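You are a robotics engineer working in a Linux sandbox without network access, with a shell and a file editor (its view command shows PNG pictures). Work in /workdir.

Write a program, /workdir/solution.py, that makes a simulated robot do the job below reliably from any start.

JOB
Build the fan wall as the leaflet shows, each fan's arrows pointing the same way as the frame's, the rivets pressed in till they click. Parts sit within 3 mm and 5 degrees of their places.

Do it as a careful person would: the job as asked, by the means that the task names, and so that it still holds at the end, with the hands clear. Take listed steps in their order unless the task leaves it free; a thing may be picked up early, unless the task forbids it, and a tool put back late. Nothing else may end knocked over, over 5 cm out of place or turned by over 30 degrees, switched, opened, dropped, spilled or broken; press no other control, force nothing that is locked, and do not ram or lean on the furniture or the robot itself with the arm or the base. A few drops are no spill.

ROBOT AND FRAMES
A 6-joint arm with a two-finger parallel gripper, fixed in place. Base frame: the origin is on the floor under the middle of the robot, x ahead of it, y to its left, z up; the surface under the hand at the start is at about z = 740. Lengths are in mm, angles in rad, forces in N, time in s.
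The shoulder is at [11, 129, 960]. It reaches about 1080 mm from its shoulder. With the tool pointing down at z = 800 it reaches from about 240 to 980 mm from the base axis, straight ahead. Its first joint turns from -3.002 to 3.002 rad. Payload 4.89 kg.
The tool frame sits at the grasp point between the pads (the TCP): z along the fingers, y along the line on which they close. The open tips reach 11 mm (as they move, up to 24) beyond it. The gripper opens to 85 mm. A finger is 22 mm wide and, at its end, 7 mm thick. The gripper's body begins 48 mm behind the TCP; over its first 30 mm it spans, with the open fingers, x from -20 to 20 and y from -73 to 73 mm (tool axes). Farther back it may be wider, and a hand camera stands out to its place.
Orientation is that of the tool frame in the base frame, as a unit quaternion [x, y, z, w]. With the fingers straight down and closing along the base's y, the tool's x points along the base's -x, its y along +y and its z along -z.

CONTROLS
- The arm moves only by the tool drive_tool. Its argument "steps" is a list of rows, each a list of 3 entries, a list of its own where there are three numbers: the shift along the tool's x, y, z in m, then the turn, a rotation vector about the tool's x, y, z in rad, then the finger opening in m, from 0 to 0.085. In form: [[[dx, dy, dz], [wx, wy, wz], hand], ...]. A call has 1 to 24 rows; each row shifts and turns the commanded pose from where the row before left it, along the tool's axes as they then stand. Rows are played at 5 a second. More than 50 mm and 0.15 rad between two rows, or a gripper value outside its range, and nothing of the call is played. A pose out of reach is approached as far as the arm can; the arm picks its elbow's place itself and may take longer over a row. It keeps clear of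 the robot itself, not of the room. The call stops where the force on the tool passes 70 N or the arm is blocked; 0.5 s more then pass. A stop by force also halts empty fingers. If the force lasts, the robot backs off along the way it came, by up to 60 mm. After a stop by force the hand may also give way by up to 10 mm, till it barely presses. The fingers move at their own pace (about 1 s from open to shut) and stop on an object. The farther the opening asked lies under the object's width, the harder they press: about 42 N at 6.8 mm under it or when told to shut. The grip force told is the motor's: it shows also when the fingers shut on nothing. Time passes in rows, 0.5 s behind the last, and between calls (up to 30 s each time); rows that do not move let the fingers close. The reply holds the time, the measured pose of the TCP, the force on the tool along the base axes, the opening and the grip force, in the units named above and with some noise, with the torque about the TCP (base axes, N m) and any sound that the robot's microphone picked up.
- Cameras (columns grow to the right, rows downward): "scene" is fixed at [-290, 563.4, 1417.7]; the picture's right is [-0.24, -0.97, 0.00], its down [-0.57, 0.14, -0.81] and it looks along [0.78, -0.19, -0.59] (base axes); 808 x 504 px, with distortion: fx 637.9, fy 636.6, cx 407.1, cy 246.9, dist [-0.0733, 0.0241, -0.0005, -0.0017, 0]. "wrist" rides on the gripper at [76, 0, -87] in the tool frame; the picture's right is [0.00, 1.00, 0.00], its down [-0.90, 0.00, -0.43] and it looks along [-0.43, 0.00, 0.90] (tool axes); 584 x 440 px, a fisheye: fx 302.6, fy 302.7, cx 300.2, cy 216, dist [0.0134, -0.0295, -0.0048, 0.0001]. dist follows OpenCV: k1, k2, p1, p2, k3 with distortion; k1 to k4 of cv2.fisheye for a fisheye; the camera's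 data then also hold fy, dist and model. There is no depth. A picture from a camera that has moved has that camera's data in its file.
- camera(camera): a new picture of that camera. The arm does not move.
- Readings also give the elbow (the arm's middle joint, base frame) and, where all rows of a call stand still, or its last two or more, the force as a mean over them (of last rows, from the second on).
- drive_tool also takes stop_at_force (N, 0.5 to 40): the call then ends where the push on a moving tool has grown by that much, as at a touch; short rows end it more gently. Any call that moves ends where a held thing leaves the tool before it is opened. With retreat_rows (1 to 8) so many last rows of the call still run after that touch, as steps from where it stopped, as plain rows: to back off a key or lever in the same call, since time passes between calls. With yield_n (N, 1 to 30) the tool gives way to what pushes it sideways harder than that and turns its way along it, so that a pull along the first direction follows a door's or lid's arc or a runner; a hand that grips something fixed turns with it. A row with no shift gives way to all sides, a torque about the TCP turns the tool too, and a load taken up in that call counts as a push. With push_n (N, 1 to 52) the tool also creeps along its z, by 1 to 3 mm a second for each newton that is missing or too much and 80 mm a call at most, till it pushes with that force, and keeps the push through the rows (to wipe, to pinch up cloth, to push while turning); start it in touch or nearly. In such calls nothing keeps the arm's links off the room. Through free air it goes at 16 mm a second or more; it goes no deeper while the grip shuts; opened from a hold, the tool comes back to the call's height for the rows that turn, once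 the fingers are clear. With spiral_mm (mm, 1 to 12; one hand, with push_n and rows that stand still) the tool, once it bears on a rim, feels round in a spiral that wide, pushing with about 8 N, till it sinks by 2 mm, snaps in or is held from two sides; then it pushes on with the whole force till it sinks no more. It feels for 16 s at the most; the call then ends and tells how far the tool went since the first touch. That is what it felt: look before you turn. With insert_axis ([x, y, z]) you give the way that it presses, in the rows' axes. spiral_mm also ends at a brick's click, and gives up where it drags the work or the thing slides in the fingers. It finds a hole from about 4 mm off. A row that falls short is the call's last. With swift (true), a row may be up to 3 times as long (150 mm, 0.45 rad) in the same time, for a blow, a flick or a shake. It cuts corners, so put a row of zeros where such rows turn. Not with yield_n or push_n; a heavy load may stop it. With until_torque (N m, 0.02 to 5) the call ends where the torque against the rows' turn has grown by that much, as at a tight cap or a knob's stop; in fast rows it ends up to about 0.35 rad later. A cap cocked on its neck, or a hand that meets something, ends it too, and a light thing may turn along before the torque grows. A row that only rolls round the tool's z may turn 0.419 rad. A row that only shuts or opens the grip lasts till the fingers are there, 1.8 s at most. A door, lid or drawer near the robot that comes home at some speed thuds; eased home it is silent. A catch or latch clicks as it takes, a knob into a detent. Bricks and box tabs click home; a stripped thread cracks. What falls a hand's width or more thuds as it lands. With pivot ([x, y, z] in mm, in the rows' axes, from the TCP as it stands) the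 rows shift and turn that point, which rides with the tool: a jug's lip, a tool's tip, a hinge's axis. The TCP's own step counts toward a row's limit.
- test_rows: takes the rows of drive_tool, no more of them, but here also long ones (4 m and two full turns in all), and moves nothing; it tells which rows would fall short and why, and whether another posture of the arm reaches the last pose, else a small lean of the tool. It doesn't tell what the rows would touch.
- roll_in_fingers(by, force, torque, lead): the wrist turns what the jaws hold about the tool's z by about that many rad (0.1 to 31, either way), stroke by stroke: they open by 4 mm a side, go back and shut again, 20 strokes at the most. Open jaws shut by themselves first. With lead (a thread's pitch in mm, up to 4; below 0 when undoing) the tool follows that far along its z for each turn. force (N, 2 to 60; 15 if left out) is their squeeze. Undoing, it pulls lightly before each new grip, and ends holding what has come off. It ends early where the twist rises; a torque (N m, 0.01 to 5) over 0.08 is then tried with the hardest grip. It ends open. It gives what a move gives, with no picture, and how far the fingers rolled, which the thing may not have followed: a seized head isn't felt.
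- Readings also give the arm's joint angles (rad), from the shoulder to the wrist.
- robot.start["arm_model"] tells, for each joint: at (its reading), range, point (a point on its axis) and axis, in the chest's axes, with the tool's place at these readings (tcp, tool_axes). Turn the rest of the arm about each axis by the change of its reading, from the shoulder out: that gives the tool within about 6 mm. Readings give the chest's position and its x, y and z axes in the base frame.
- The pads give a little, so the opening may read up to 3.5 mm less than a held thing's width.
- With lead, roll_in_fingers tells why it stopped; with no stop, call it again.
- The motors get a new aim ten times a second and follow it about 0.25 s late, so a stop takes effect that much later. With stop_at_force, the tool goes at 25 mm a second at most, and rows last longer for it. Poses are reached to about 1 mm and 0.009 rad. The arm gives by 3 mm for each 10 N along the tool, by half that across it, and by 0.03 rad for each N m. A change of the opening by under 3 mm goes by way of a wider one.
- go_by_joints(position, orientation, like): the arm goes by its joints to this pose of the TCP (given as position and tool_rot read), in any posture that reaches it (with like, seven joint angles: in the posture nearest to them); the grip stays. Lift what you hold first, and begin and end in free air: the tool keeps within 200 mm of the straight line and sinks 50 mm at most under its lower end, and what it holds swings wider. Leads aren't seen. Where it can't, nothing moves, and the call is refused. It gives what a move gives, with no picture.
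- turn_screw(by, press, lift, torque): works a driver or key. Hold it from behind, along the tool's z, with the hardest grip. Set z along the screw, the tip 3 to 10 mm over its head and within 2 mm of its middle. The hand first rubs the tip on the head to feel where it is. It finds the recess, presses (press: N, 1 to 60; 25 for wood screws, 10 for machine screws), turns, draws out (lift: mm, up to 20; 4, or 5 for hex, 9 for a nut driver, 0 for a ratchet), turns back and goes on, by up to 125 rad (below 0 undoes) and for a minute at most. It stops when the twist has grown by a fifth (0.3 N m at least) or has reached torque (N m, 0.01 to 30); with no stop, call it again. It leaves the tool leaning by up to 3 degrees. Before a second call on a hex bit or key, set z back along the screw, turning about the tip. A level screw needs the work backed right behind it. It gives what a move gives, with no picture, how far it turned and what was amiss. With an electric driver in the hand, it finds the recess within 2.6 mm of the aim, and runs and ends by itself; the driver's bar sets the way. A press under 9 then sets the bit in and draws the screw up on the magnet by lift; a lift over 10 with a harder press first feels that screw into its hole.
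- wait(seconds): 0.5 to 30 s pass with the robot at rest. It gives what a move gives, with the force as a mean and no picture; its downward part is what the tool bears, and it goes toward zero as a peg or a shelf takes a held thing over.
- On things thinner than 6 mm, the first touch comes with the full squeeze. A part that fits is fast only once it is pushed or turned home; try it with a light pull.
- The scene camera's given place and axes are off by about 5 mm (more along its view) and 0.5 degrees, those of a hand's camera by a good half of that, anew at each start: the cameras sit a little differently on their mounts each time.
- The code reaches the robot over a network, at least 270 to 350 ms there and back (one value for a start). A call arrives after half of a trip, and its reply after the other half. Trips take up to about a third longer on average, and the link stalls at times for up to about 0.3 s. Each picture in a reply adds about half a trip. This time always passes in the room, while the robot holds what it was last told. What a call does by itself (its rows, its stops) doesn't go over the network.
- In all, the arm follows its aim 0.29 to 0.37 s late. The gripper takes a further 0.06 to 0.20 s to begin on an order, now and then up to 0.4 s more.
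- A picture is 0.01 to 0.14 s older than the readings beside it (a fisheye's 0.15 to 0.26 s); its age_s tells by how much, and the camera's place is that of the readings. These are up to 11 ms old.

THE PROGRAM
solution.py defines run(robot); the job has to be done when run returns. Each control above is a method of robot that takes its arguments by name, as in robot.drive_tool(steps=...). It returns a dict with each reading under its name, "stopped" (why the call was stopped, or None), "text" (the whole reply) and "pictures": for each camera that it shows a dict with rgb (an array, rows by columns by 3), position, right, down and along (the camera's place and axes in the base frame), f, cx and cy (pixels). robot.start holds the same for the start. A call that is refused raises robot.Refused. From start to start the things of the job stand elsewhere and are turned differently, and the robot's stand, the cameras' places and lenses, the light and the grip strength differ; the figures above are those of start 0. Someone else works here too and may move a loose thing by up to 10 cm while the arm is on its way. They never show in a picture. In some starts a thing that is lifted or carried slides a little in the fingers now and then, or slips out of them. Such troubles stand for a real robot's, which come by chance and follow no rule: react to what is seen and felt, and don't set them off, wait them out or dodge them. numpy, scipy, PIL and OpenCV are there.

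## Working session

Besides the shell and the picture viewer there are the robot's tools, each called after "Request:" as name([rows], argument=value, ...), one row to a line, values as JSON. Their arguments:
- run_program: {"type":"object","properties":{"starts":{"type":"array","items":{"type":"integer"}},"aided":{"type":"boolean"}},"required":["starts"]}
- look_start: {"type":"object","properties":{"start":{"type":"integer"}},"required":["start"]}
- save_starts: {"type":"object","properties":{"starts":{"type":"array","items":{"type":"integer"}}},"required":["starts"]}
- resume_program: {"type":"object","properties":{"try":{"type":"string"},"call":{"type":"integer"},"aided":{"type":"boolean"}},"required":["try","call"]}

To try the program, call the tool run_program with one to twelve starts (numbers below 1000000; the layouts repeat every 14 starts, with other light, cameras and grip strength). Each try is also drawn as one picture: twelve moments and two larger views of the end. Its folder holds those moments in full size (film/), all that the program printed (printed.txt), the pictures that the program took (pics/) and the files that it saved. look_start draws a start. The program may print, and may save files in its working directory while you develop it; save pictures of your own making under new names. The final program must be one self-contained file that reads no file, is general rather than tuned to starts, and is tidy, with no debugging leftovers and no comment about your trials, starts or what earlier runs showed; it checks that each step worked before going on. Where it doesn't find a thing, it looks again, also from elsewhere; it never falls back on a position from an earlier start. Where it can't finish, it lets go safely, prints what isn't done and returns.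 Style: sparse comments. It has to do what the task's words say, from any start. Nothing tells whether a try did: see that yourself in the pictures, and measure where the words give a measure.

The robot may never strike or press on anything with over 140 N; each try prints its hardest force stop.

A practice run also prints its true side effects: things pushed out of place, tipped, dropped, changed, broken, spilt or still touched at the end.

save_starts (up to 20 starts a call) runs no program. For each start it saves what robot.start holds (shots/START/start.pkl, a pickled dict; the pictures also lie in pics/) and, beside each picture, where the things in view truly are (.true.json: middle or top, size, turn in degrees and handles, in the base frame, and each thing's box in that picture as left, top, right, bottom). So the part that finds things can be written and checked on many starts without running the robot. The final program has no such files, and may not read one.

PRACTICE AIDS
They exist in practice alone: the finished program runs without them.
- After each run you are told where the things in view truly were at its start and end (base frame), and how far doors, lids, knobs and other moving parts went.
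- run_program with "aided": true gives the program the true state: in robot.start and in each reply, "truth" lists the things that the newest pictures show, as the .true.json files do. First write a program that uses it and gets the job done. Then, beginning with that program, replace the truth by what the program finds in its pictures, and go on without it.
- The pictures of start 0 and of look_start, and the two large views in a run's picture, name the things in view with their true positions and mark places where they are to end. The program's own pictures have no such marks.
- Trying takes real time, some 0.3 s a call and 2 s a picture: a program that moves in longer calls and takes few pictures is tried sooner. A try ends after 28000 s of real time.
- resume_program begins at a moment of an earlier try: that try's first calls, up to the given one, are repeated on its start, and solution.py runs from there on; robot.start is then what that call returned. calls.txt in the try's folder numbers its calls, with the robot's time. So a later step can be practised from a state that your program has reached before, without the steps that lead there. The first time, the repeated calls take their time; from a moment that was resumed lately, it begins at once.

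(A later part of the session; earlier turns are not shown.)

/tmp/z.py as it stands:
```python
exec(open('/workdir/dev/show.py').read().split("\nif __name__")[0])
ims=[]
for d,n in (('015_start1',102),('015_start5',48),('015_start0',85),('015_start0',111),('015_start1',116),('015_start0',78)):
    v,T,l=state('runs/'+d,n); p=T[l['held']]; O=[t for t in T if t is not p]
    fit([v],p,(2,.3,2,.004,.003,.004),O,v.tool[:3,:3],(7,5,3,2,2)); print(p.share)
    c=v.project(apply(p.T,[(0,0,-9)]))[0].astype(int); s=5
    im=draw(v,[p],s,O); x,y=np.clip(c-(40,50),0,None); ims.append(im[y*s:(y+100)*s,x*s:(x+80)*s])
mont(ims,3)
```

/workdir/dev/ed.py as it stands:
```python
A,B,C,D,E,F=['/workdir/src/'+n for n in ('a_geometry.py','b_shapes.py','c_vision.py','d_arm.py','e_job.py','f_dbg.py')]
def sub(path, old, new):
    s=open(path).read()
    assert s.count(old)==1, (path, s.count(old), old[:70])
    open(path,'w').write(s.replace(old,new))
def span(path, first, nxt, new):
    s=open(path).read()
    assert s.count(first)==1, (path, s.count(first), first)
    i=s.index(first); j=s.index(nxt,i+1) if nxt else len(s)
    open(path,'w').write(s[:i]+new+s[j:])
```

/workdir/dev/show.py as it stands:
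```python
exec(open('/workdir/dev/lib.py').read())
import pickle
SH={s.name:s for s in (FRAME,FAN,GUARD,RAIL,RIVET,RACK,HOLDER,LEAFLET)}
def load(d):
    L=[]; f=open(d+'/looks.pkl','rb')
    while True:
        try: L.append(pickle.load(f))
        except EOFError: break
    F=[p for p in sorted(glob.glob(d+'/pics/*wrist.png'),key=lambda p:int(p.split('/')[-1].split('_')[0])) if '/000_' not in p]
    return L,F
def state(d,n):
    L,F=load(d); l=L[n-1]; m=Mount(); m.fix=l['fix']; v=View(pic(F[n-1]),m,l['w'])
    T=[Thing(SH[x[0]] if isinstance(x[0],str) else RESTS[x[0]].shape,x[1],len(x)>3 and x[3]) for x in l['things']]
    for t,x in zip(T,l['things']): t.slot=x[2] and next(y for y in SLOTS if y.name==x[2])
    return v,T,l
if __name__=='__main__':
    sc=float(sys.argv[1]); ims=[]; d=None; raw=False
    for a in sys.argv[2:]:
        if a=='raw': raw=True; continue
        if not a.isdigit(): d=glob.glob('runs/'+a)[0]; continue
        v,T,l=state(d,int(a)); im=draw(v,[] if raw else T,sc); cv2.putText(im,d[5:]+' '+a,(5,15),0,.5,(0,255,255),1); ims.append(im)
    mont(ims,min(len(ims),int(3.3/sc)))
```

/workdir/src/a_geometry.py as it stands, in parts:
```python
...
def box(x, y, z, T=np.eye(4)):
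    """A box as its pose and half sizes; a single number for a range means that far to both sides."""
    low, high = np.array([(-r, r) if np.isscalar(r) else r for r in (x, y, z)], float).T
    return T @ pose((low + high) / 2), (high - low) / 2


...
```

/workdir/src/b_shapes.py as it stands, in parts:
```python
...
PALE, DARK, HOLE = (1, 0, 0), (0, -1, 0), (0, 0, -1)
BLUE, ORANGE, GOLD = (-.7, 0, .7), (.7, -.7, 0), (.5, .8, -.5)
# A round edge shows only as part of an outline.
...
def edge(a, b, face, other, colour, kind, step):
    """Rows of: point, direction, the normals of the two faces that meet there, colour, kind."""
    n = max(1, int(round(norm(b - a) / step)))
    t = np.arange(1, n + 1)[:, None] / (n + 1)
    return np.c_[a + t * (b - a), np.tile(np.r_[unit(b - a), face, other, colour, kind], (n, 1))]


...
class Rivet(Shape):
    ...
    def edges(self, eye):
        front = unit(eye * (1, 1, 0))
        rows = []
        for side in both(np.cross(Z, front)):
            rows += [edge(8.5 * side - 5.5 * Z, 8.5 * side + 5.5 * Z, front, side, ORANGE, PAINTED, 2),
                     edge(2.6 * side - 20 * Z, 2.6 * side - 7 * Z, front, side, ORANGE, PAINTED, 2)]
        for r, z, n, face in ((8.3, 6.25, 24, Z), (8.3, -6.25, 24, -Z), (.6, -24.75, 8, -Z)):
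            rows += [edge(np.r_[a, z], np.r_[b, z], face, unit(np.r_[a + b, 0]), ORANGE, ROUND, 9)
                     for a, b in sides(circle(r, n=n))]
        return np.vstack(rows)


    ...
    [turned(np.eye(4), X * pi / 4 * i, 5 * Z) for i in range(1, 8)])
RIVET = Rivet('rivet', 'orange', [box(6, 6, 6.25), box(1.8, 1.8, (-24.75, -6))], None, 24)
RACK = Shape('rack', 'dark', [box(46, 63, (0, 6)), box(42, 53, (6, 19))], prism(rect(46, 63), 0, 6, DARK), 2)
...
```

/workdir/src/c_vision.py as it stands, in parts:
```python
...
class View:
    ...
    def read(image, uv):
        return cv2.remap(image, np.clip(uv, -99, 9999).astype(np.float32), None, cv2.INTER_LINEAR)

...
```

View /workdir/v/a.png

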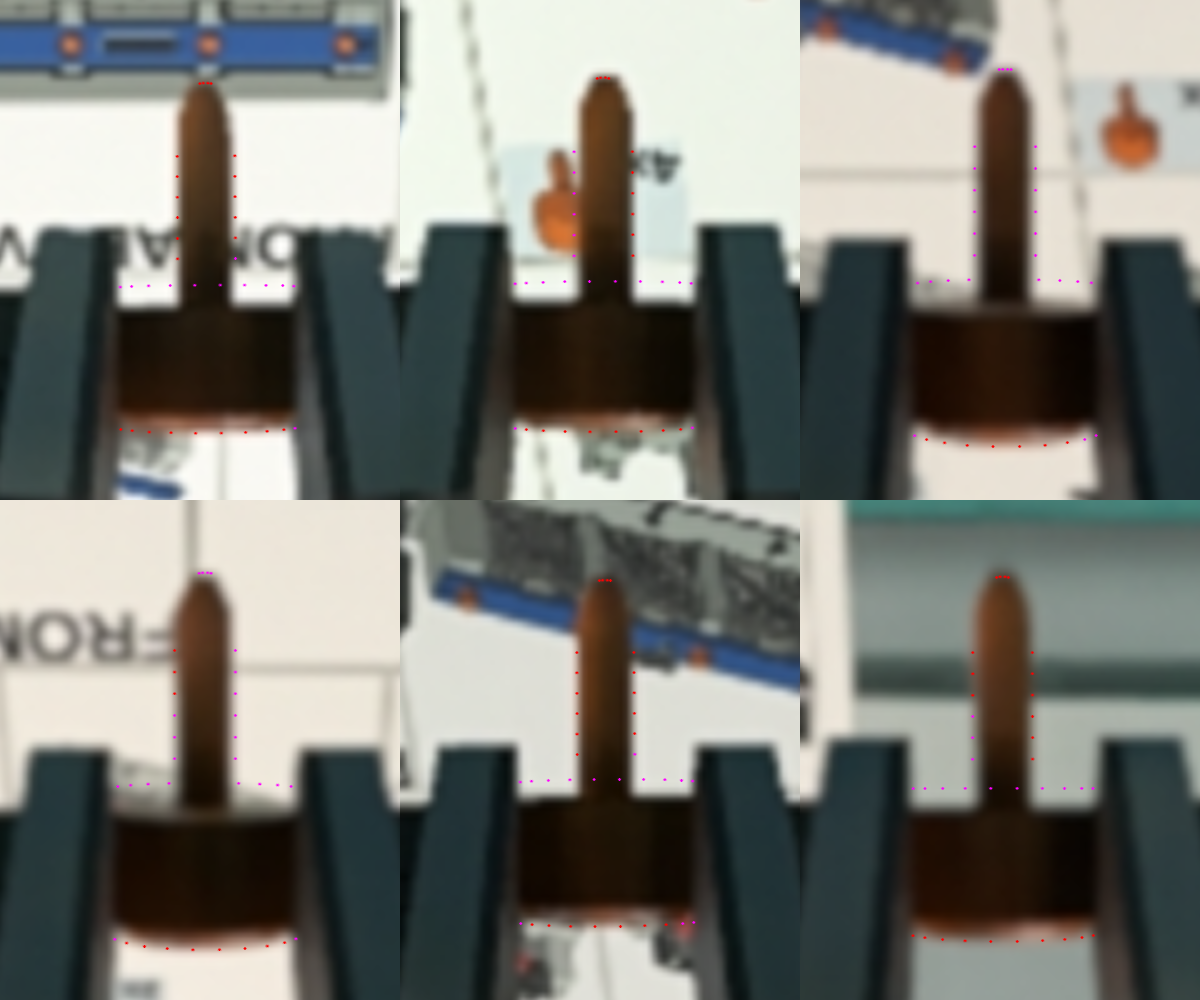

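```bash
cd /workdir; cat > /tmp/e1.py <<'EOF'
exec(open('/workdir/dev/ed.py').read())
sub(B,"(.7, -.7, 0)","(.4, -.3, -.5)")
sub(B,"edge(8.5 * side - 5.5 * Z, 8.5 * side + 5.5 * Z","edge(8.5 * side - 4.5 * Z, 8.5 * side + 5.5 * Z")
sub(B,"edge(2.6 * side - 20 * Z, 2.6 * side - 7 * Z","edge(2.6 * side - 21 * Z, 2.6 * side - 6 * Z")
sub(B,"(8.3, -6.25, 24, -Z)","(8.3, -4.75, 24, -Z)")
sub(B,"[box(6, 6, 6.25), box(1.8, 1.8, (-24.75, -6))]","[box(6, 6, (-4.75, 6.25)), box(1.8, 1.8, (-24.75, -4.75))]")
EOF
python /tmp/e1.py;  python dev/holds.py '015_*' '013_*' > /tmp/h.txt;  grep -E "rivet" /tmp/h.txt | grep -v "015_start1 1[12][89]"; python /tmp/z.py
```

```text
013_start4 55 rivet first 0.88 n 18 True [ 0.4 -0.3 -1. ] 0 | left [-0.5 -0.9  0.9] 0 0.4
013_start4 59 rivet first 0.86 n 19 True [-0.1 -0.5 -1.1] 0 | left [-1.1 -0.4  1.2] 0 0.1
013_start4 79 rivet first 0.96 n 22 True [ 1.4 -0.1  0.5] 0 | left [ 0.1 -1.1  0.7] 1 0.2
013_start4 92 rivet first 0.84 n 16 True [-0.5 -0.1  0. ] 0 | left [ 0.2 -1.   0.1] 1 0.0
015_start0 78 rivet first 0.85 n 18 True [-0.2 -0.1 -0.4] 0 | left [ 1.1 -0.3 -0.5] 0 0.1
015_start0 79 rivet first 0.89 n 20 True [ 0.3  0.2 -0.8] 0 | left [ 1.3 -1.1 -0.7] 40 41.2
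015_start0 80 rivet first 0.89 n 20 True [ 0.3  0.2 -0.6] 0 | left [ 1.2  0.3 -1.4] 2 0.2
015_start0 81 rivet first 0.89 n 20 True [ 0.3  0.2 -0.5] 0 | left [ 1.9  0.2 -1.8] 1 0.2
015_start0 85 rivet first 0.71 n 10 True [-0.3 -0.   0.2] 0 | left [ 0.9 -0.2 -1.9] 0 0.3
015_start0 95 rivet first 0.78 n 15 True [-2.2 -0.1  4.4] 0 | left [ 1.3  0.4 -2.3] 6 0.2
015_start0 96 rivet first 0.75 n 13 True [-3.2 -0.2  3.8] 0 | left [ 1.4  1.  -1.9] 6 0.2
015_start0 97 rivet first 0.75 n 13 True [-3.2 -0.2  3.7] 0 | left [ 1.9  1.2 -1.8] 6 0.1
015_start0 98 rivet first 0.71 n 11 True [-3.1 -0.2  3.7] 0 | left [ 1.4  0.7 -2. ] 7 0.2
015_start0 111 rivet first 0.71 n 10 True [-0.8 -0.1  1. ] 0 | left [ 1.2  0.3 -1. ] 0 0.2
015_start1 102 rivet first 0.89 n 20 True [-0.2 -0.2 -0.4] 0 | left [ 0.   0.6 -0.7] 0 0.1
015_start1 109 rivet first 0.89 n 20 True [-0.1 -0.2  0.2] 0 | left [ 0.   1.2 -1.2] 0 0.1
015_start1 116 rivet first 0.81 n 16 True [ 1.4 -0.2  0.5] 0 | left [ 0.5  1.1 -1. ] 0 0.2
015_start1 117 rivet first 0.85 n 18 True [ 2.  -0.  -2.2] 0 | left [ 1.9  0.8 -2.1] 0 0.1
015_start1 120 rivet first 0.85 n 18 True [ 2.   0.1 -2.2] 0 | left [ 1.5  0.6 -1.6] 0 0.2
015_start1 121 rivet first 0.73 n 12 True [0.4 0.1 0.5] 85 | left [ 2.   1.3 -3.5] 0 5.2
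015_start1 122 rivet first 0.81 n 16 True [ 2.   0.1 -2.2] 0 | left [ 0.8  1.4 -2.1] 0 0.1
015_start1 123 rivet first 0.81 n 16 True [ 2.   0.1 -2.2] 0 | left [ 1.   0.9 -1.5] 1 0.1
015_start1 124 rivet first 0.77 n 14 True [ 1.9  0.1 -2. ] 0 | left [ 1.2  0.9 -1.6] 1 0.1
015_start1 125 rivet first 0.81 n 16 True [ 1.9  0.1 -2.1] 0 | left [ 1.6  0.7 -2.1] 1 0.2
015_start1 126 rivet first 0.81 n 16 True [ 1.   0.1 -0.9] 0 | left [ 2.  -0.2 -2.1] 90 90.0
015_start1 130 rivet first 0.86 n 19 True [ 0.5 -0.3 -0.9] 0 | left [ 0.3  1.  -0.5] 1 0.4
015_start1 137 rivet first 0.83 n 16 True [ 1.3 -0.2  0.2] 0 | left [0.1 0.3 0.4] 0 0.1
015_start5 44 rivet first 0.89 n 20 True [ 0.4  0.  -1.1] 0 | left [-0.4 -0.3  0.5] 0 0.2
015_start5 48 rivet first 0.80 n 15 True [-0.1  0.1 -0.6] 0 | left [ 0.1 -0.1  0.3] 1 0.2
015_start5 52 rivet first 0.77 n 12 True [ 0.2  0.  -1.4] 0 | left [-0.  -0.   0.2] 0 0.1
015_start5 56 rivet first 0.85 n 18 True [ 0.1  0.1 -1.6] 0 | left [-0.1  0.2  0.5] 0 0.1
0.8852301181744358
0.7965697234789995
0.7129803630675421
0.7124624361279531
0.8086000317403295
0.8482263869950608
```

View /workdir/v/a.png

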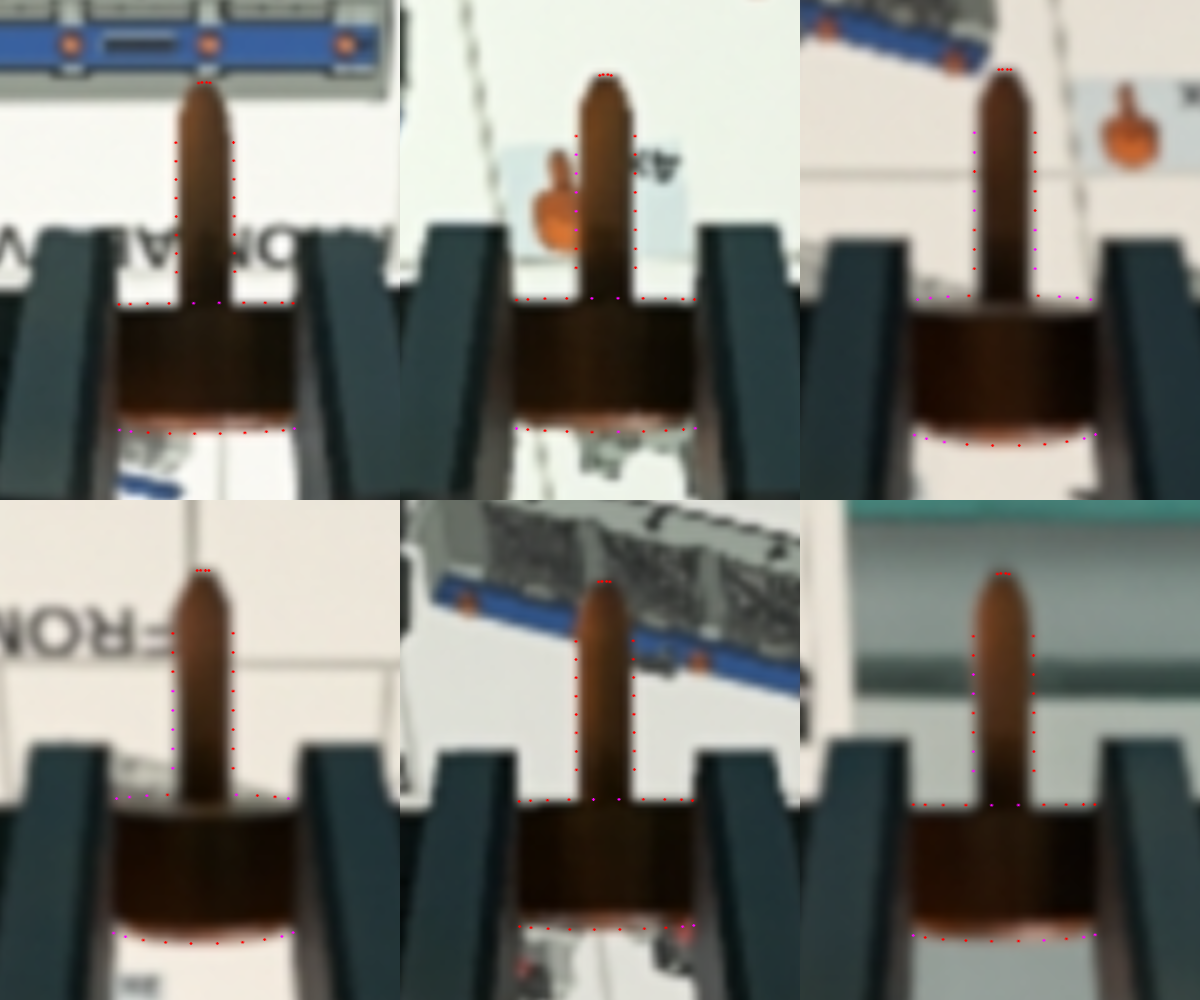

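```bash
cd /workdir; ls; wc -l src/*; cat src/e_job.py
```

```text
dev
pics
runs
shots
solution.py
src
src_v1
src_v2
start0
v
  124 src/a_geometry.py
  336 src/b_shapes.py
  366 src/c_vision.py
  136 src/d_arm.py
  734 src/e_job.py
   30 src/f_dbg.py
 1726 total
# ---------------------------------------------------------------- the bench

class Bench:
    """What is known to be on the table, and looks and moves that keep clear of it."""

    def __init__(self, robot):
        self.robot, self.arm, self.mount = robot, Arm(robot), Mount()
        self.things, self.pictures = [], 0
        self.frame = self.mat = self.ahead = self.middle = None
        self.held = self.hold = self.width = None

    def others(self, *but):
        return [t for t in self.things if t not in but and t is not self.held]

    def obstacles(self, *but):
        return pack(boxes_of(self.others(*but)))

    def loose(self, shape):
        return [t for t in self.others() if t.shape is shape and not t.slot]

    def look(self):
        arm = self.arm
        arm.play([arm.aim])
        view = View(self.robot.camera(camera='wrist')['pictures']['wrist'], self.mount, arm.width)
        self.pictures += 1
        shift = (view.tool - arm.T)[:3, 3] / min(self.pictures, 12)
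        arm.bias, arm.T = arm.bias + shift, shifted(arm.T, shift)
        if self.held:
            self.held.T = view.tool @ self.hold
            view.hand += self.held.boxes(1.5)
        seen(self, view)  #dbg
        return view

    def gap(self, T, balls, boxes):
        """The least gap between the robot and the boxes at this pose; None if it can't be taken."""
        posture = self.arm.posture(T)
        if posture is None:
            return None
        balls = np.vstack([placed(T, balls), posture[3]])
        return clearance(balls, boxes) if (balls[:, 2] - balls[:, 3]).min() > TABLE + 0.5 else -99.0

    def riding(self):
        carried = [placed(self.hold, self.held.shape.balls)] if self.held else []
        return np.vstack([hand_balls(np.clip(self.arm.width, 0, 85))] + carried)

    def shortfall(self, poses, balls, boxes, bound):
        """By how much a way through the poses comes too close to something."""
        ends = [(T, self.gap(T, balls, boxes) or 0) for T in (poses[0], poses[-1])]
        worst, joint = 0.0, self.arm.posture(poses[0])[1]
        for A, B in zip(poses, poses[1:]):
            for T in self.arm.line(A, B, 24):
                gap = self.gap(T, balls, boxes)
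                if gap is None or abs(self.arm.posture(T)[1] - joint) > 1:
                    return np.inf
                joint = self.arm.posture(T)[1]
                need = min([24] + [g - 2 + 0.2 * norm((T - E)[:2, 3]) for E, g in ends])
                worst = max(worst, need - gap + (50 if gap < min(need, 1) else 0))
                if worst >= bound:
                    return worst
        return worst

    def travel(self, goal):
        """Goes up, across and down, as low as is safe."""
        arm, balls, boxes = self.arm, self.riding(), self.obstacles()
        start = arm.aim if arm.posture(arm.aim) else arm.within_reach(arm.aim)

        def raised(T, height, radius=np.inf):
            return arm.within_reach(shifted(T, Z * max(0, TABLE + height - lowest(T, balls))), radius)

        distance, angle = apart(start, goal)
        ways = [[start, goal]] if distance < 70 and angle < 0.3 else []
        ways += [[start, raised(start, h), raised(start, h, r), raised(goal, h, r), raised(goal, h), goal]
                 for r in (np.inf, 720, 560) for h in (130, 170, 220, 300)]
        best, least = None, 50
        for way in ways:
            short = self.shortfall(way, balls, boxes, least)
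            if short < least:
                best, least = way, short
            if least == 0:
                break
        if best is None:
            raise Stuck('no clear way')
        log('  travel', [w is best for w in ways].index(True), 'short %.1f' % least, 'to', goal[:3, 3])  #dbg
        arm.go(*best[:-1])
        self.check_grip()
        arm.go(goal)
        self.check_grip()

    def holds(self):
        return self.arm.width > self.width - min(0.5 * self.width, 16)

    def check_grip(self):
        if self.held and not self.holds():
            self.arm.trouble = self.arm.T[:3, 3]
            raise Upset(f'the {self.held.shape.name} has slipped out')

    def peek(self, point, distance, yaw, outward=0, sideways=0):
        """A slanting picture of a point (degrees), from nearer to the base where the arm can't get there."""
        out, boxes = bearing(point - self.arm.base), self.obstacles()
        for tilt in deg(np.arange(outward, 55, 12)):
            R = rot(toward(out - pi / 2) * tilt + toward(out) * deg(sideways)) @ down(out + deg(yaw), deg(-14))
            sight = R @ rot(Y * deg(-18))[:, 2]
            T = pose(point - distance * sight - R @ Mount.nominal[:3, 3], R)
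            if (self.gap(T, self.riding(), boxes) or 0) > 25 and placed(T, self.riding())[:, 2].min() > TABLE + 60:
                self.travel(T)
                return [self.look()]
        return []

    def sweep(self, bearings=range(-48, 49, 16)):
        views = []
        for out in self.ahead + deg(bearings):
            R = down(out - pi / 2, deg(-14))
            eye = self.arm.base * (1, 1, 0) + 730 * toward(out) + (TABLE + 470) * Z
            self.travel(pose(eye - R @ Mount.nominal[:3, 3], R))
            views.append(self.look())
        return views

    def survey(self):
        """Finds the frame, measures the camera's mount on it, and finds all the rest."""
        self.arm.fingers(85)
        plan = Plan([View(self.robot.camera(camera='scene')['pictures']['scene'])], self.arm.base, 1050, 10, [])
        spokes = plan.grid - self.arm.base
        mat = (np.nan_to_num(plan.layer('clear', 0)) > 0.6) & (norm(spokes[..., :2], axis=2) < 1050)
        self.ahead = np.median(bearing(spokes[mat].T)) if mat.any() else bearing(self.arm.T[:3, 3])
        self.middle = (self.arm.base + 720 * toward(self.ahead)) * (1, 1, 0) + TABLE * Z
        views = []
        for bearings in (range(-48, 49, 16), range(72, -73, -16)):
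            views += self.sweep(bearings)
            self.things = find(views, [LEAFLET_STANDS], self.middle, 700, windows=(6, 4, 3, 2))
            for frame in find(views, [FRAME_STANDS], self.middle, 700, self.things, 2, (6, 4, 3, 2)):
                self.things.append(frame)
                close = self.calibrate(frame, views)
                if close:
                    self.frame = frame
                    for leaflet in self.loose(LEAFLET):
                        fit(views, leaflet, ON_TABLE, [frame])
                    self.take_stock(views, self.middle, 750, False)
                    self.map_mat(views + close)
                    return True
                self.things.remove(frame)
        return False

    def calibrate(self, frame, views):
        centre, others = frame.T[:3, 3] + 50 * Z, self.others(frame)
        close = [v for yaw in (120, 30, -60, -150) for v in self.peek(centre, 270, yaw)]
        close += self.peek(centre, 280, -90, 35)
        for found in find(close, [FRAME_STANDS], frame.T[:3, 3], 130, others, 1, (8, 6, 4)):
            frame.T = found.T
            for pictures in (close, close + views):
                fit(pictures, frame, (8, 8, 0.5, 0.001, 0.001, 0.1), others, windows=(8, 6, 4, 3, 2, 2),
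                    mount=self.mount)
            log('calibrated', len(close), self.mount.fix[:3, 3], 1000 * rotvec(self.mount.fix[:3, :3]), tell(frame))  #dbg
            if frame.share > 0.7:
                return close
            self.mount.fix = np.eye(4)
        return []

    def take_stock(self, views, centre, reach, close):
        """Adds the things that the pictures show and that aren't accounted for."""
        for shape, count in STOCK.items():
            missing, found = count - sum(t.shape is shape for t in self.things), []
            for rack in self.loose(RACK) if shape is GUARD and missing else []:
                found = find(views, [GUARD_STANDS], rack.T[:3, 3], 70, self.things, missing)
                found = [t for t in found if t.share > 0.58]
            if len(found) < missing:
                rests = [r for r in RESTS if r.shape is shape]
                found += find(views, rests, centre, reach, self.things + found, missing - len(found))
            found = [t for t in found if t.share > (0.25 if shape is RIVET and not close else 0.55)]
            sure = [t for t in found if t.share > 0.7]
            if close and shape.grips and len(sure) < missing:
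                for thing in find_askew(views, shape, centre, reach, self.things + sure):
                    log('  askew', tell(thing))  #dbg
                    rivals = [t for t in found if overlaps(t, [thing], 0.5)]
                    if thing.share > 0.58 and thing.support > max([35] + [1.25 * t.support for t in rivals]):
                        found = ranked([t for t in found if t not in rivals] + [thing])[:missing]
            self.things += found
            for t in found: log('  stock', tell(t))  #dbg

    def recount(self, views, centre, reach, close):
        """Forgets loose things that the pictures don't show where they were, and takes stock anew."""
        self.confirm(self.frame, views)
        near = [t for t in self.others() if t.shape in STOCK and not t.slot
                and norm((t.T[:3, 3] - centre)[:2]) < reach - 60]
        lost = [t for t in near if not self.confirm(t, views)]
        self.things = [t for t in self.things if t not in lost]
        self.take_stock(views, centre, reach, close)
        self.things += [t for t in lost if not t.shape.grips and not self.loose(t.shape)]

    def views_of(self, point, distance=340):
        slants = (-90, 0, 30), (-90, 36, 0), (-90, 0, -30), (0, -24, 0)
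        return [v for slant in slants for v in self.peek(point * (1, 1, 0) + TABLE * Z, distance, *slant)]

    def look_around(self, point):
        views = self.views_of(point)
        if views:
            self.recount(views, point * (1, 1, 0) + TABLE * Z, 260, True)

    def hunt(self, shape, near):
        """Searches the whole table for a part, at last piece by piece."""
        self.recount(self.sweep(), self.middle, 750, False)
        places = [self.arm.base + r * toward(self.ahead + deg(a)) for r in (600, 880) for a in range(-36, 37, 18)]
        for place in sorted(places, key=lambda p: norm((p - near)[:2])):
            if not self.loose(shape):
                self.look_around(place)

    def map_mat(self, views):
        """How far each place is from the mat's edge and from things on it that are not parts."""
        plan = Plan(views, self.middle, 700, 5, [])
        mat, corner = (np.nan_to_num(plan.layer('clear', 0)) > 0.8).astype(np.uint8), plan.grid[0, 0, :2]
        for part in (t for t in self.things if t.shape.grips):
            for x, y, _, r in placed(part.T, part.shape.balls):
                cv2.circle(mat, np.rint(((x, y) - corner) / 5).astype(int).tolist(), int(r / 5 + 4), 1, -1)
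        mat[[0, -1]] = mat[:, [0, -1]] = 0
        self.mat = corner, 5 * cv2.distanceTransform(mat, cv2.DIST_L2, 3)

    def room_on_mat(self, points):
        corner, room = self.mat
        i, j = np.clip(np.rint((points[:, :2] - corner) / 5).astype(int), 0, len(room) - 1).T
        return room[j, i].min()

    def confirm(self, thing, views, windows=(6, 4, 2, 2)):
        """Corrects a thing's place if the pictures show it about where it was."""
        def attempt(alike):
            trial = thing.moved(thing.T @ alike)
            fit(views, trial, NEARLY_THERE if thing.askew else ON_TABLE, self.others(thing), windows=windows)
            return trial

        best = first = attempt(np.eye(4))
        if first.share < 0.68:
            rivals = [t for t in map(attempt, thing.shape.alikes) if t.share > max(0.7, first.share + 0.15)]
            best = max(rivals + [first], key=lambda t: t.support + 15 * (t is first))
        log('  confirm', tell(best), 'moved %.1f' % apart(best.T, thing.T)[0], '' if best is first else 'ALIKE')  #dbg
        there = best.share > (0.48 if thing is self.frame else 0.56)
        if there:
            self.move(thing, best.T)
        return there

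    def move(self, thing, T):
        for part in self.things if thing is self.frame else []:
            if part.slot:
                part.T = T @ inv(thing.T) @ part.T
        thing.T = T

    def track_frame(self, views):
        if self.confirm(self.frame, views):
            return
        centre = self.frame.T[:3, 3]
        views = [v for slant in ((-90, 0, 0), (0, 0, 0), (90, 12, 0)) for v in self.peek(centre, 380, *slant)]
        if not self.confirm(self.frame, views):
            for found in find(views, [FRAME_STANDS], centre, 135, self.loose(LEAFLET), 1, (6, 4, 3, 2)):
                if found.share > 0.5:
                    self.move(self.frame, found.T)
        raise Upset('the frame had to be looked for')


# ---------------------------------------------------------------- the job

class Planner(Bench):
    """Chooses parts, grips, and places to set a part down where it has to be taken a second time."""

    def __init__(self, robot):
        super().__init__(robot)
        self.misses = Counter()

    def rate(self, poses, widths, boxes, least):
        """What it costs to take these poses; infinite if one is out of reach or too close to something."""
        balls, cost = np.vstack([hand_balls(w) for w in widths]), 0.0
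        for T in poses:
            gap = self.gap(T, balls, boxes)
            if gap is None or gap < least:
                return np.inf
            _, last, stretch, _ = self.arm.posture(T)
            strain = 0.07 * max(0, stretch - 785, 330 - stretch) + 8 * max(0, abs(last) - 2.6)
            cost = max(cost, 0.35 * max(0, 13 - gap) + strain)
        return cost

    def rate_pick(self, T, grip, boxes, least):
        T = T @ grip.T
        if T[2, 2] > -0.5:
            return np.inf
        poses = [T, shifted(T, 20 * Z), T @ pose(-18 * Z), T @ pose(-36 * Z)]
        lean = np.arccos(min(1, -T[2, 2]))
        return self.rate(poses, (grip.width, grip.opening), boxes, least) + lean * (2 if T[2, 0] > 0 else 5)

    def best_seat(self, slot, G, width, boxes):
        """The cheapest way to bring a part, held like this, into its place: cost, seat in the frame, and how
        far above it the fingers have to let go."""
        for short in (0, 6, 12) if slot.entry > 50 else [0]:
            options = []
            for seat in (slot.T @ twin for twin in slot.shape.twins):
                T = shifted(self.frame.T @ seat @ G, short * Z)
                if T[2, 2] < -0.45:
                    poses = [shifted(T, Z * (slot.entry + 6 - short)), T, T @ pose(-20 * Z)]
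                    cost = self.rate(poses, (width, width + slot.release), boxes, 0.5)
                    along = abs(T[:3, 2] @ self.frame.T[:3, 0]) if slot.shape is RIVET else 0
                    options += [(cost + 8 * along + short, seat, short)] if cost < np.inf else []
< truncated lines 315-438 >
...         self.let_go(grip.opening)
            raise Upset(f'the {part.shape.name} is stuck')
        self.check_grip()

    def lose(self, part, why):
        self.things.remove(part)
        self.arm.trouble = part.T[:3, 3]
        raise Upset(f'the {part.shape.name} {why}')

    def measure_hold(self, view):
        """Sees how the part sits in the fingers; tells whether it was seen.

        The picture tells small changes poorly, so the hold is taken to have changed only on good evidence.
        """
        self.check_grip()
        part, axes, others, tip = self.held, view.tool[:3, :3], self.others(), finger_tip(self.width)
        view = copy(view)
        view.hand = view.hand[:-len(part.boxes())]

        def attempt(hold, turns):
            trial = part.moved(view.tool @ hold)
            fit([view], trial, (2, 0.3, 2, 0.004, 0.06 if turns else 0.003, 0.004), others, axes, (7, 5, 3, 2, 2))
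            return trial

        def is_pinched(trial):
            x, _, z, r = placed(inv(view.tool) @ trial.T, part.shape.balls).T
            return ((abs(x) < 11 + r) & (z - r < tip - 1)).any()

        best = attempt(self.hold, False)
        slides = [pose((x, 0, z)) @ self.first_hold for x in (0, *both(4, 8, 12)) for z in range(-4, 29, 4)]
        turns = [turned(pose((0, 0, z)) @ self.first_hold, Y * a, Z * (tip - depth))
                 for a in (0, *both(*np.arange(0.08, 0.7, 0.08))) for z in (0, 4, 10) for depth in (3, 16)]
        for holds, free, margin in ((slides, False, 0.12), (turns, True, 0.18)):
            trials = [attempt(hold, free) for hold in holds if best.share < 0.75]
            trials = [t for t in trials if t.share > max(0.6, best.share + margin) and is_pinched(t)
                      and t.support > max(best.support, 12 * free)]
            best = max(trials, key=lambda t: t.support - 0.15 * apart(t.T, part.T)[0], default=best)
        hold = inv(view.tool) @ best.T
        log('  hold', tell(best), 'shift', (hold - self.hold)[:3, 3], round(1000 * rotvec(hold[:3, :3] @ self.hold[:3, :3].T)[1]))  #dbg
        shift, turn = apart(hold, self.hold)
        if best.share > 0.45:
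            gain = 1 if turn > 0.03 or part.shape is RIVET else ramp(shift, 0.5, 2.5)
            self.hold = pose(self.hold[:3, 3] + gain * (hold - self.hold)[:3, 3],
                             (hold if turn > 0.03 else self.hold)[:3, :3])
        return best.share > 0.45

    def let_go(self, opening):
        arm = self.arm
        self.held.T = arm.T @ self.hold
        self.held = self.stop = None
        arm.fingers(min(opening, 85))
        arm.go(arm.aim @ pose(-20 * Z), step=20)

    def lower(self, T, result):
        """Lowers the held part from 30 mm over this pose of the tool till it touches, and lets go."""
        arm, part = self.arm, self.held
        arm.settle(shifted(T, 30 * Z), within=1.0)
        self.check_grip()
        arm.sink(arm.T[2, 3] - 20, 4)
        arm.sink(arm.T[2, 3] - 22, 4, 2)
        arm.go(shifted(arm.aim, 0.8 * Z))
        self.let_go(self.grip.opening)
        part.T = result

    def set_down(self, release, result):
        arm, part = self.arm, self.held
        self.travel(arm.within_reach(shifted(release, 45 * Z) @ inv(self.hold)))
        T = release @ inv(self.hold)
        if self.grip.exact or part.shape is not RIVET:
            self.measure_hold(self.look())
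        if apart(T, release @ inv(self.hold))[1] < 0.5:
            T = release @ inv(self.hold)
        self.lower(T, result)
        part.askew = False

    def put_back(self):
        """Sets the held part down on a free place, or else where it came from."""
        part, grip = self.held, Grip(inv(self.hold), self.grip.width, self.grip.opening, exact=self.grip.exact)
        for way in STOPOVERS[part.shape]:
            if laying(part.shape, way, grip) is not None:
                stop = self.stopover(part, grip, way, list(islice(self.spots(part, way), 120)))
                if stop:
                    self.grip = grip
                    return self.set_down(*stop)
        tool, result = self.source
        tool = shifted(tool, Z * max(0, lowest(result, part.shape.balls) - lowest(tool @ self.hold, part.shape.balls)))
        self.travel(self.arm.within_reach(shifted(tool, 45 * Z)))
        self.lower(tool, result)

    def line_up(self, slot):
        """Brings the held part over its place and measures both; gives the seat and how far short to let go."""
        arm = self.arm
        seat = self.best_seat(slot, inv(self.hold), self.width, self.obstacles())
        if seat:
            over = shifted(self.frame.T @ seat[1], Z * (slot.entry + 24)) @ inv(self.hold)
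            if slot.shape is GUARD:
                side = self.frame.T[:3, 1] * np.sign(self.frame.T[:3, 1] @ (arm.base - over[:3, 3]))
                over = shifted(over, 85 * side + 8 * Z)
            self.travel(arm.within_reach(over))
            view = self.look()
            if not self.measure_hold(view) and slot.shape is FAN:
                raise Stuck('the fan sits unclearly in the fingers')
            if slot.shape is not RIVET:
                self.track_frame([view])
            elif self.offset(self.rail(), [view]) is None:
                self.find_holes(slot)
            seat = self.best_seat(slot, inv(self.hold), self.width, self.obstacles())
        if not seat:
            raise Stuck(f'{slot.name} is out of reach')
        return seat[1:]

    def insert(self, slot):
        arm, part = self.arm, self.held
        seat, short = self.line_up(slot)
        offsets = list(OFFSETS[slot.shape])
        for _ in range(len(offsets) + 2):
            home = self.frame.T @ self.play @ pose((*offsets[0], 0)) @ seat @ inv(self.hold)
            entry = shifted(home, Z * (slot.entry + 4))
            if apart(arm.T, entry)[0] > 16:
                self.travel(arm.within_reach(shifted(entry, 14 * Z)))
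            arm.settle(entry, apply(self.hold, slot.tip))
            self.check_grip()
            entered = arm.sink(home[2, 3] + max(0, slot.entry - 8), ENTRY_FORCE[slot.shape], 1.5)
            log('  entry', offsets[0], entered, 'left %.1f' % (arm.T - home)[2, 3])  #dbg
            if entered:
                touched = not arm.sink(home[2, 3] + (short or (0 if slot.shape is RIVET else -5)), 10)
                log('  seated, left %.1f' % (arm.T - home)[2, 3], short)  #dbg
                self.check_grip()
                if (arm.T - home)[2, 3] < min(9, slot.entry - 4) + short:
                    arm.go(shifted(arm.aim, 1.0 * touched * Z))
                    self.let_go(self.width + slot.release)
                    part.slot, part.askew, part.T = slot, False, self.frame.T @ self.play @ seat
                    return
            arm.feel(Z * ((entry - arm.T)[2, 3] + 6), 30)
            before, view = self.hold, self.look()
            self.measure_hold(view)
            if norm(apply(self.hold, slot.tip) - apply(before, slot.tip)) > 2.5:
                seat, short = self.line_up(slot)
            else:
                self.hold, offsets = before, offsets[1:] + offsets[:1]
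        raise Stuck(f'{slot.name} does not go in')

    def rail(self):
        return next(t for t in self.things if t.shape is RAIL and t.slot)

    def offset(self, part, views, height=0.0):
        """How far above its place a fitted part is seen, starting from this height; None if it isn't seen there."""
        trial = part.moved(shifted(part.T, height * Z))
        fit(views, trial, (1.2, 1.2, 2.5, 0.008, 0.008, 0.008), self.others(part))
        log('  offset', height, tell(trial), trial.support, 'off', (trial.T - part.T)[:3, 3])  #dbg
        off = (trial.T - part.T)[:3, 3]
        return off[2] if trial.share > 0.62 and norm(off[:2]) < 2.8 else None

    def side_views(self, part):
        centre = part.T[:3, 3] * (1, 1, 0) + (TABLE + 85) * Z
        return [v for slant in ((-90, 42, 0), (-90, 12, 30), (-90, 12, -30)) for v in self.peek(centre, 240, *slant)]

    def make_sure(self, part):
        """Checks that a fitted part is home, and pushes it there if it isn't."""
        arm = self.arm
        if part.shape is RIVET:
            part.T = shifted(part.T, Z * (PRESSED - part.T[2, 3]))
            if self.push(part) and arm.snapped:
                return
        else:
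            arm.go(arm.within_reach(shifted(arm.aim, 45 * Z)))
            height = self.offset(part, [self.look()])
            if height is not None and height < 2:
                return
        for _ in range(3):
            views = self.side_views(part)
            self.track_frame(views)
            heights = (self.offset(part, views, h) for h in range(0, part.slot.entry + 1, 4))
            height = next((h for h in heights if h is not None), None)
            if height is None:
                break
            if height < 2 and (arm.snapped or part.shape is not RIVET):
                return
            if self.push(part, height) and part.shape is RIVET:
                return
        self.things.remove(part)
        arm.trouble = part.T[:3, 3]
        raise Upset(f'{part.slot.name} is not in its place')

    def find_holes(self, slot):
        """Sees from above where the rail's holes are, as the rail has some play on its pins."""
        rail = self.rail()
        views = self.peek(apply(self.frame.T, slot.T[:3, 3]), 190, -90)
        self.track_frame(views)
        trial = rail.moved(rail.T)
        fit(views, trial, (0.6, 0.6, 0.05, 0.0005, 0.0005, 0.004), self.others(rail), windows=(3, 2, 2))
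        log('  holes', tell(trial), 'off', apply(inv(rail.T), trial.T[:3, 3]))  #dbg
        if trial.share > 0.6:
            rail.T = trial.T
        seat = min((rail.slot.T @ twin for twin in RAIL.twins), key=lambda s: apart(self.frame.T @ s, rail.T)[1])
        self.play = inv(self.frame.T) @ rail.T @ inv(seat)

    def push(self, part, height=8.0):
        """Presses a part home with the shut fingers; tells whether they were stopped at the right height."""
        arm = self.arm
        top = part.T[:3, 3] * (1, 1, 0) + Z * apply(part.T, part.shape.corners)[:, 2].max()
        out, along = bearing(top - arm.base), bearing(self.frame.T[:3, 0])
        boxes, options = self.obstacles(part), []
        for yaw, tilt in product(along + np.arange(4) * pi / 2, deg([0, 8, 16])):
            R = rot(toward(out - pi / 2) * tilt) @ down(yaw)
            T = pose(top - finger_tip(0) * R[:, 2], R)
            cost = self.rate([T, shifted(T, (height + 17) * Z)], [0], boxes, 1)
            options.append((cost + 15 * tilt + 0.3 * apart(T, arm.aim)[1], T))
        cost, T = min(options, key=lambda o: o[0])
        if cost == np.inf:
            return False
        self.travel(shifted(T, (height + 17) * Z))
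        arm.fingers(0)
        arm.settle(shifted(T, (height + 4) * Z), within=0.8)
        for force in (8, 16, 30) if part.shape is RIVET else (8, 16):
            arm.feel(Z * ((T - arm.T)[2, 3] - 7), force, 2.5)
            left = (arm.T - T)[2, 3]
            log('  press', force, 'left %.1f' % left, arm.snapped)  #dbg
            if left < 2 and (arm.snapped or part.shape is not RIVET):
                break
        arm.go(shifted(arm.aim, 25 * Z))
        return -3.5 < left < 2

    def has_fallen_in(self, slot):
        """Tells whether a loose part has dropped into this place, or nearly, and takes it as fitted if so."""
        for part, twin in product(self.loose(slot.shape), slot.shape.twins):
            seat = self.frame.T @ slot.T @ twin
            if norm((part.T - seat)[:2, 3]) < 4 and abs((part.T - seat)[2, 3]) < 12 and apart(part.T, seat)[1] < 0.2:
                part.slot, part.askew, part.T = slot, False, seat
                return True
        return False

    def fetch(self, slot):
        """Gets a part into the hand in a grip that suits its place, or a step nearer to that."""
        if not self.loose(slot.shape):
            self.hunt(slot.shape, self.middle if self.mishap is None else self.mishap)
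        if self.has_fallen_in(slot):
            return
        if slot.shape is RIVET:
            self.find_holes(slot)
        choice = self.plan(slot)
        if choice is None:
            self.arm.trouble = next((t.T[:3, 3] for t in self.loose(slot.shape)), None)
            raise Stuck(f'no {slot.shape.name} can be taken')
        part, grip, self.stop = choice
        log('  plan', tell(part), 'w', round(grip.width), 'cost %.1f' % grip.cost, 'z', (part.T @ grip.T)[:3, 2], self.stop and self.stop[0][:3, 3])  #dbg
        self.pick(part, grip)

    def recover(self, upset):
        """Gets the hand free and the picture of the table right again."""
        arm = self.arm
        if self.held and not self.holds():
            self.things.remove(self.held)
            self.held = None
        if self.held and isinstance(upset, Stuck):
            self.put_back()
        elif not self.held and arm.trouble is not None:
            self.mishap = arm.trouble
            arm.go(arm.within_reach(arm.aim @ pose(-35 * Z)))
            arm.fingers(85)
            self.look_around(self.mishap)

    def fill(self, slot):
        """Tries until the slot is filled or there is no hope; tells which."""
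        upset, stuck = None, 0
        for _ in range(24):
            try:
                if upset:
                    self.recover(upset)
                log('==', slot.name)  #dbg
                upset = self.arm.trouble = None
                part = next((t for t in self.things if t.slot is slot), self.held)
                if part is None:
                    self.fetch(slot)
                elif part.slot:
                    self.make_sure(part)
                    return True
                elif self.stop:
                    self.set_down(*self.stop)
                else:
                    self.arm.snapped = False
                    self.insert(slot)
            except Upset as error:
                upset, stuck = error, stuck + isinstance(error, Stuck)
                log('!!', upset)  #dbg
                print(slot.name, str(upset)[:40])  #dbg
                if stuck > 3:
                    break
        return False

    def build(self):
        """Gives the slots that are left to do."""
        if not self.survey():
            return SLOTS
        for i, slot in enumerate(SLOTS):
            if not self.fill(slot):
                return SLOTS[i:]
        return []

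    def withdraw(self):
        try:
            if self.held and self.holds():
                self.put_back()
            self.held = None
            self.travel(self.arm.within_reach(shifted(self.arm.aim, Z * max(0, TABLE + 260 - self.arm.aim[2, 3]))))
        except Upset as upset:
            print('Could not withdraw:', upset)


def run(robot):
    builder = Builder(robot)
    left = builder.build()
    builder.withdraw()
    if left:
        print('Not done:', ', '.join(slot.name for slot in left))
```

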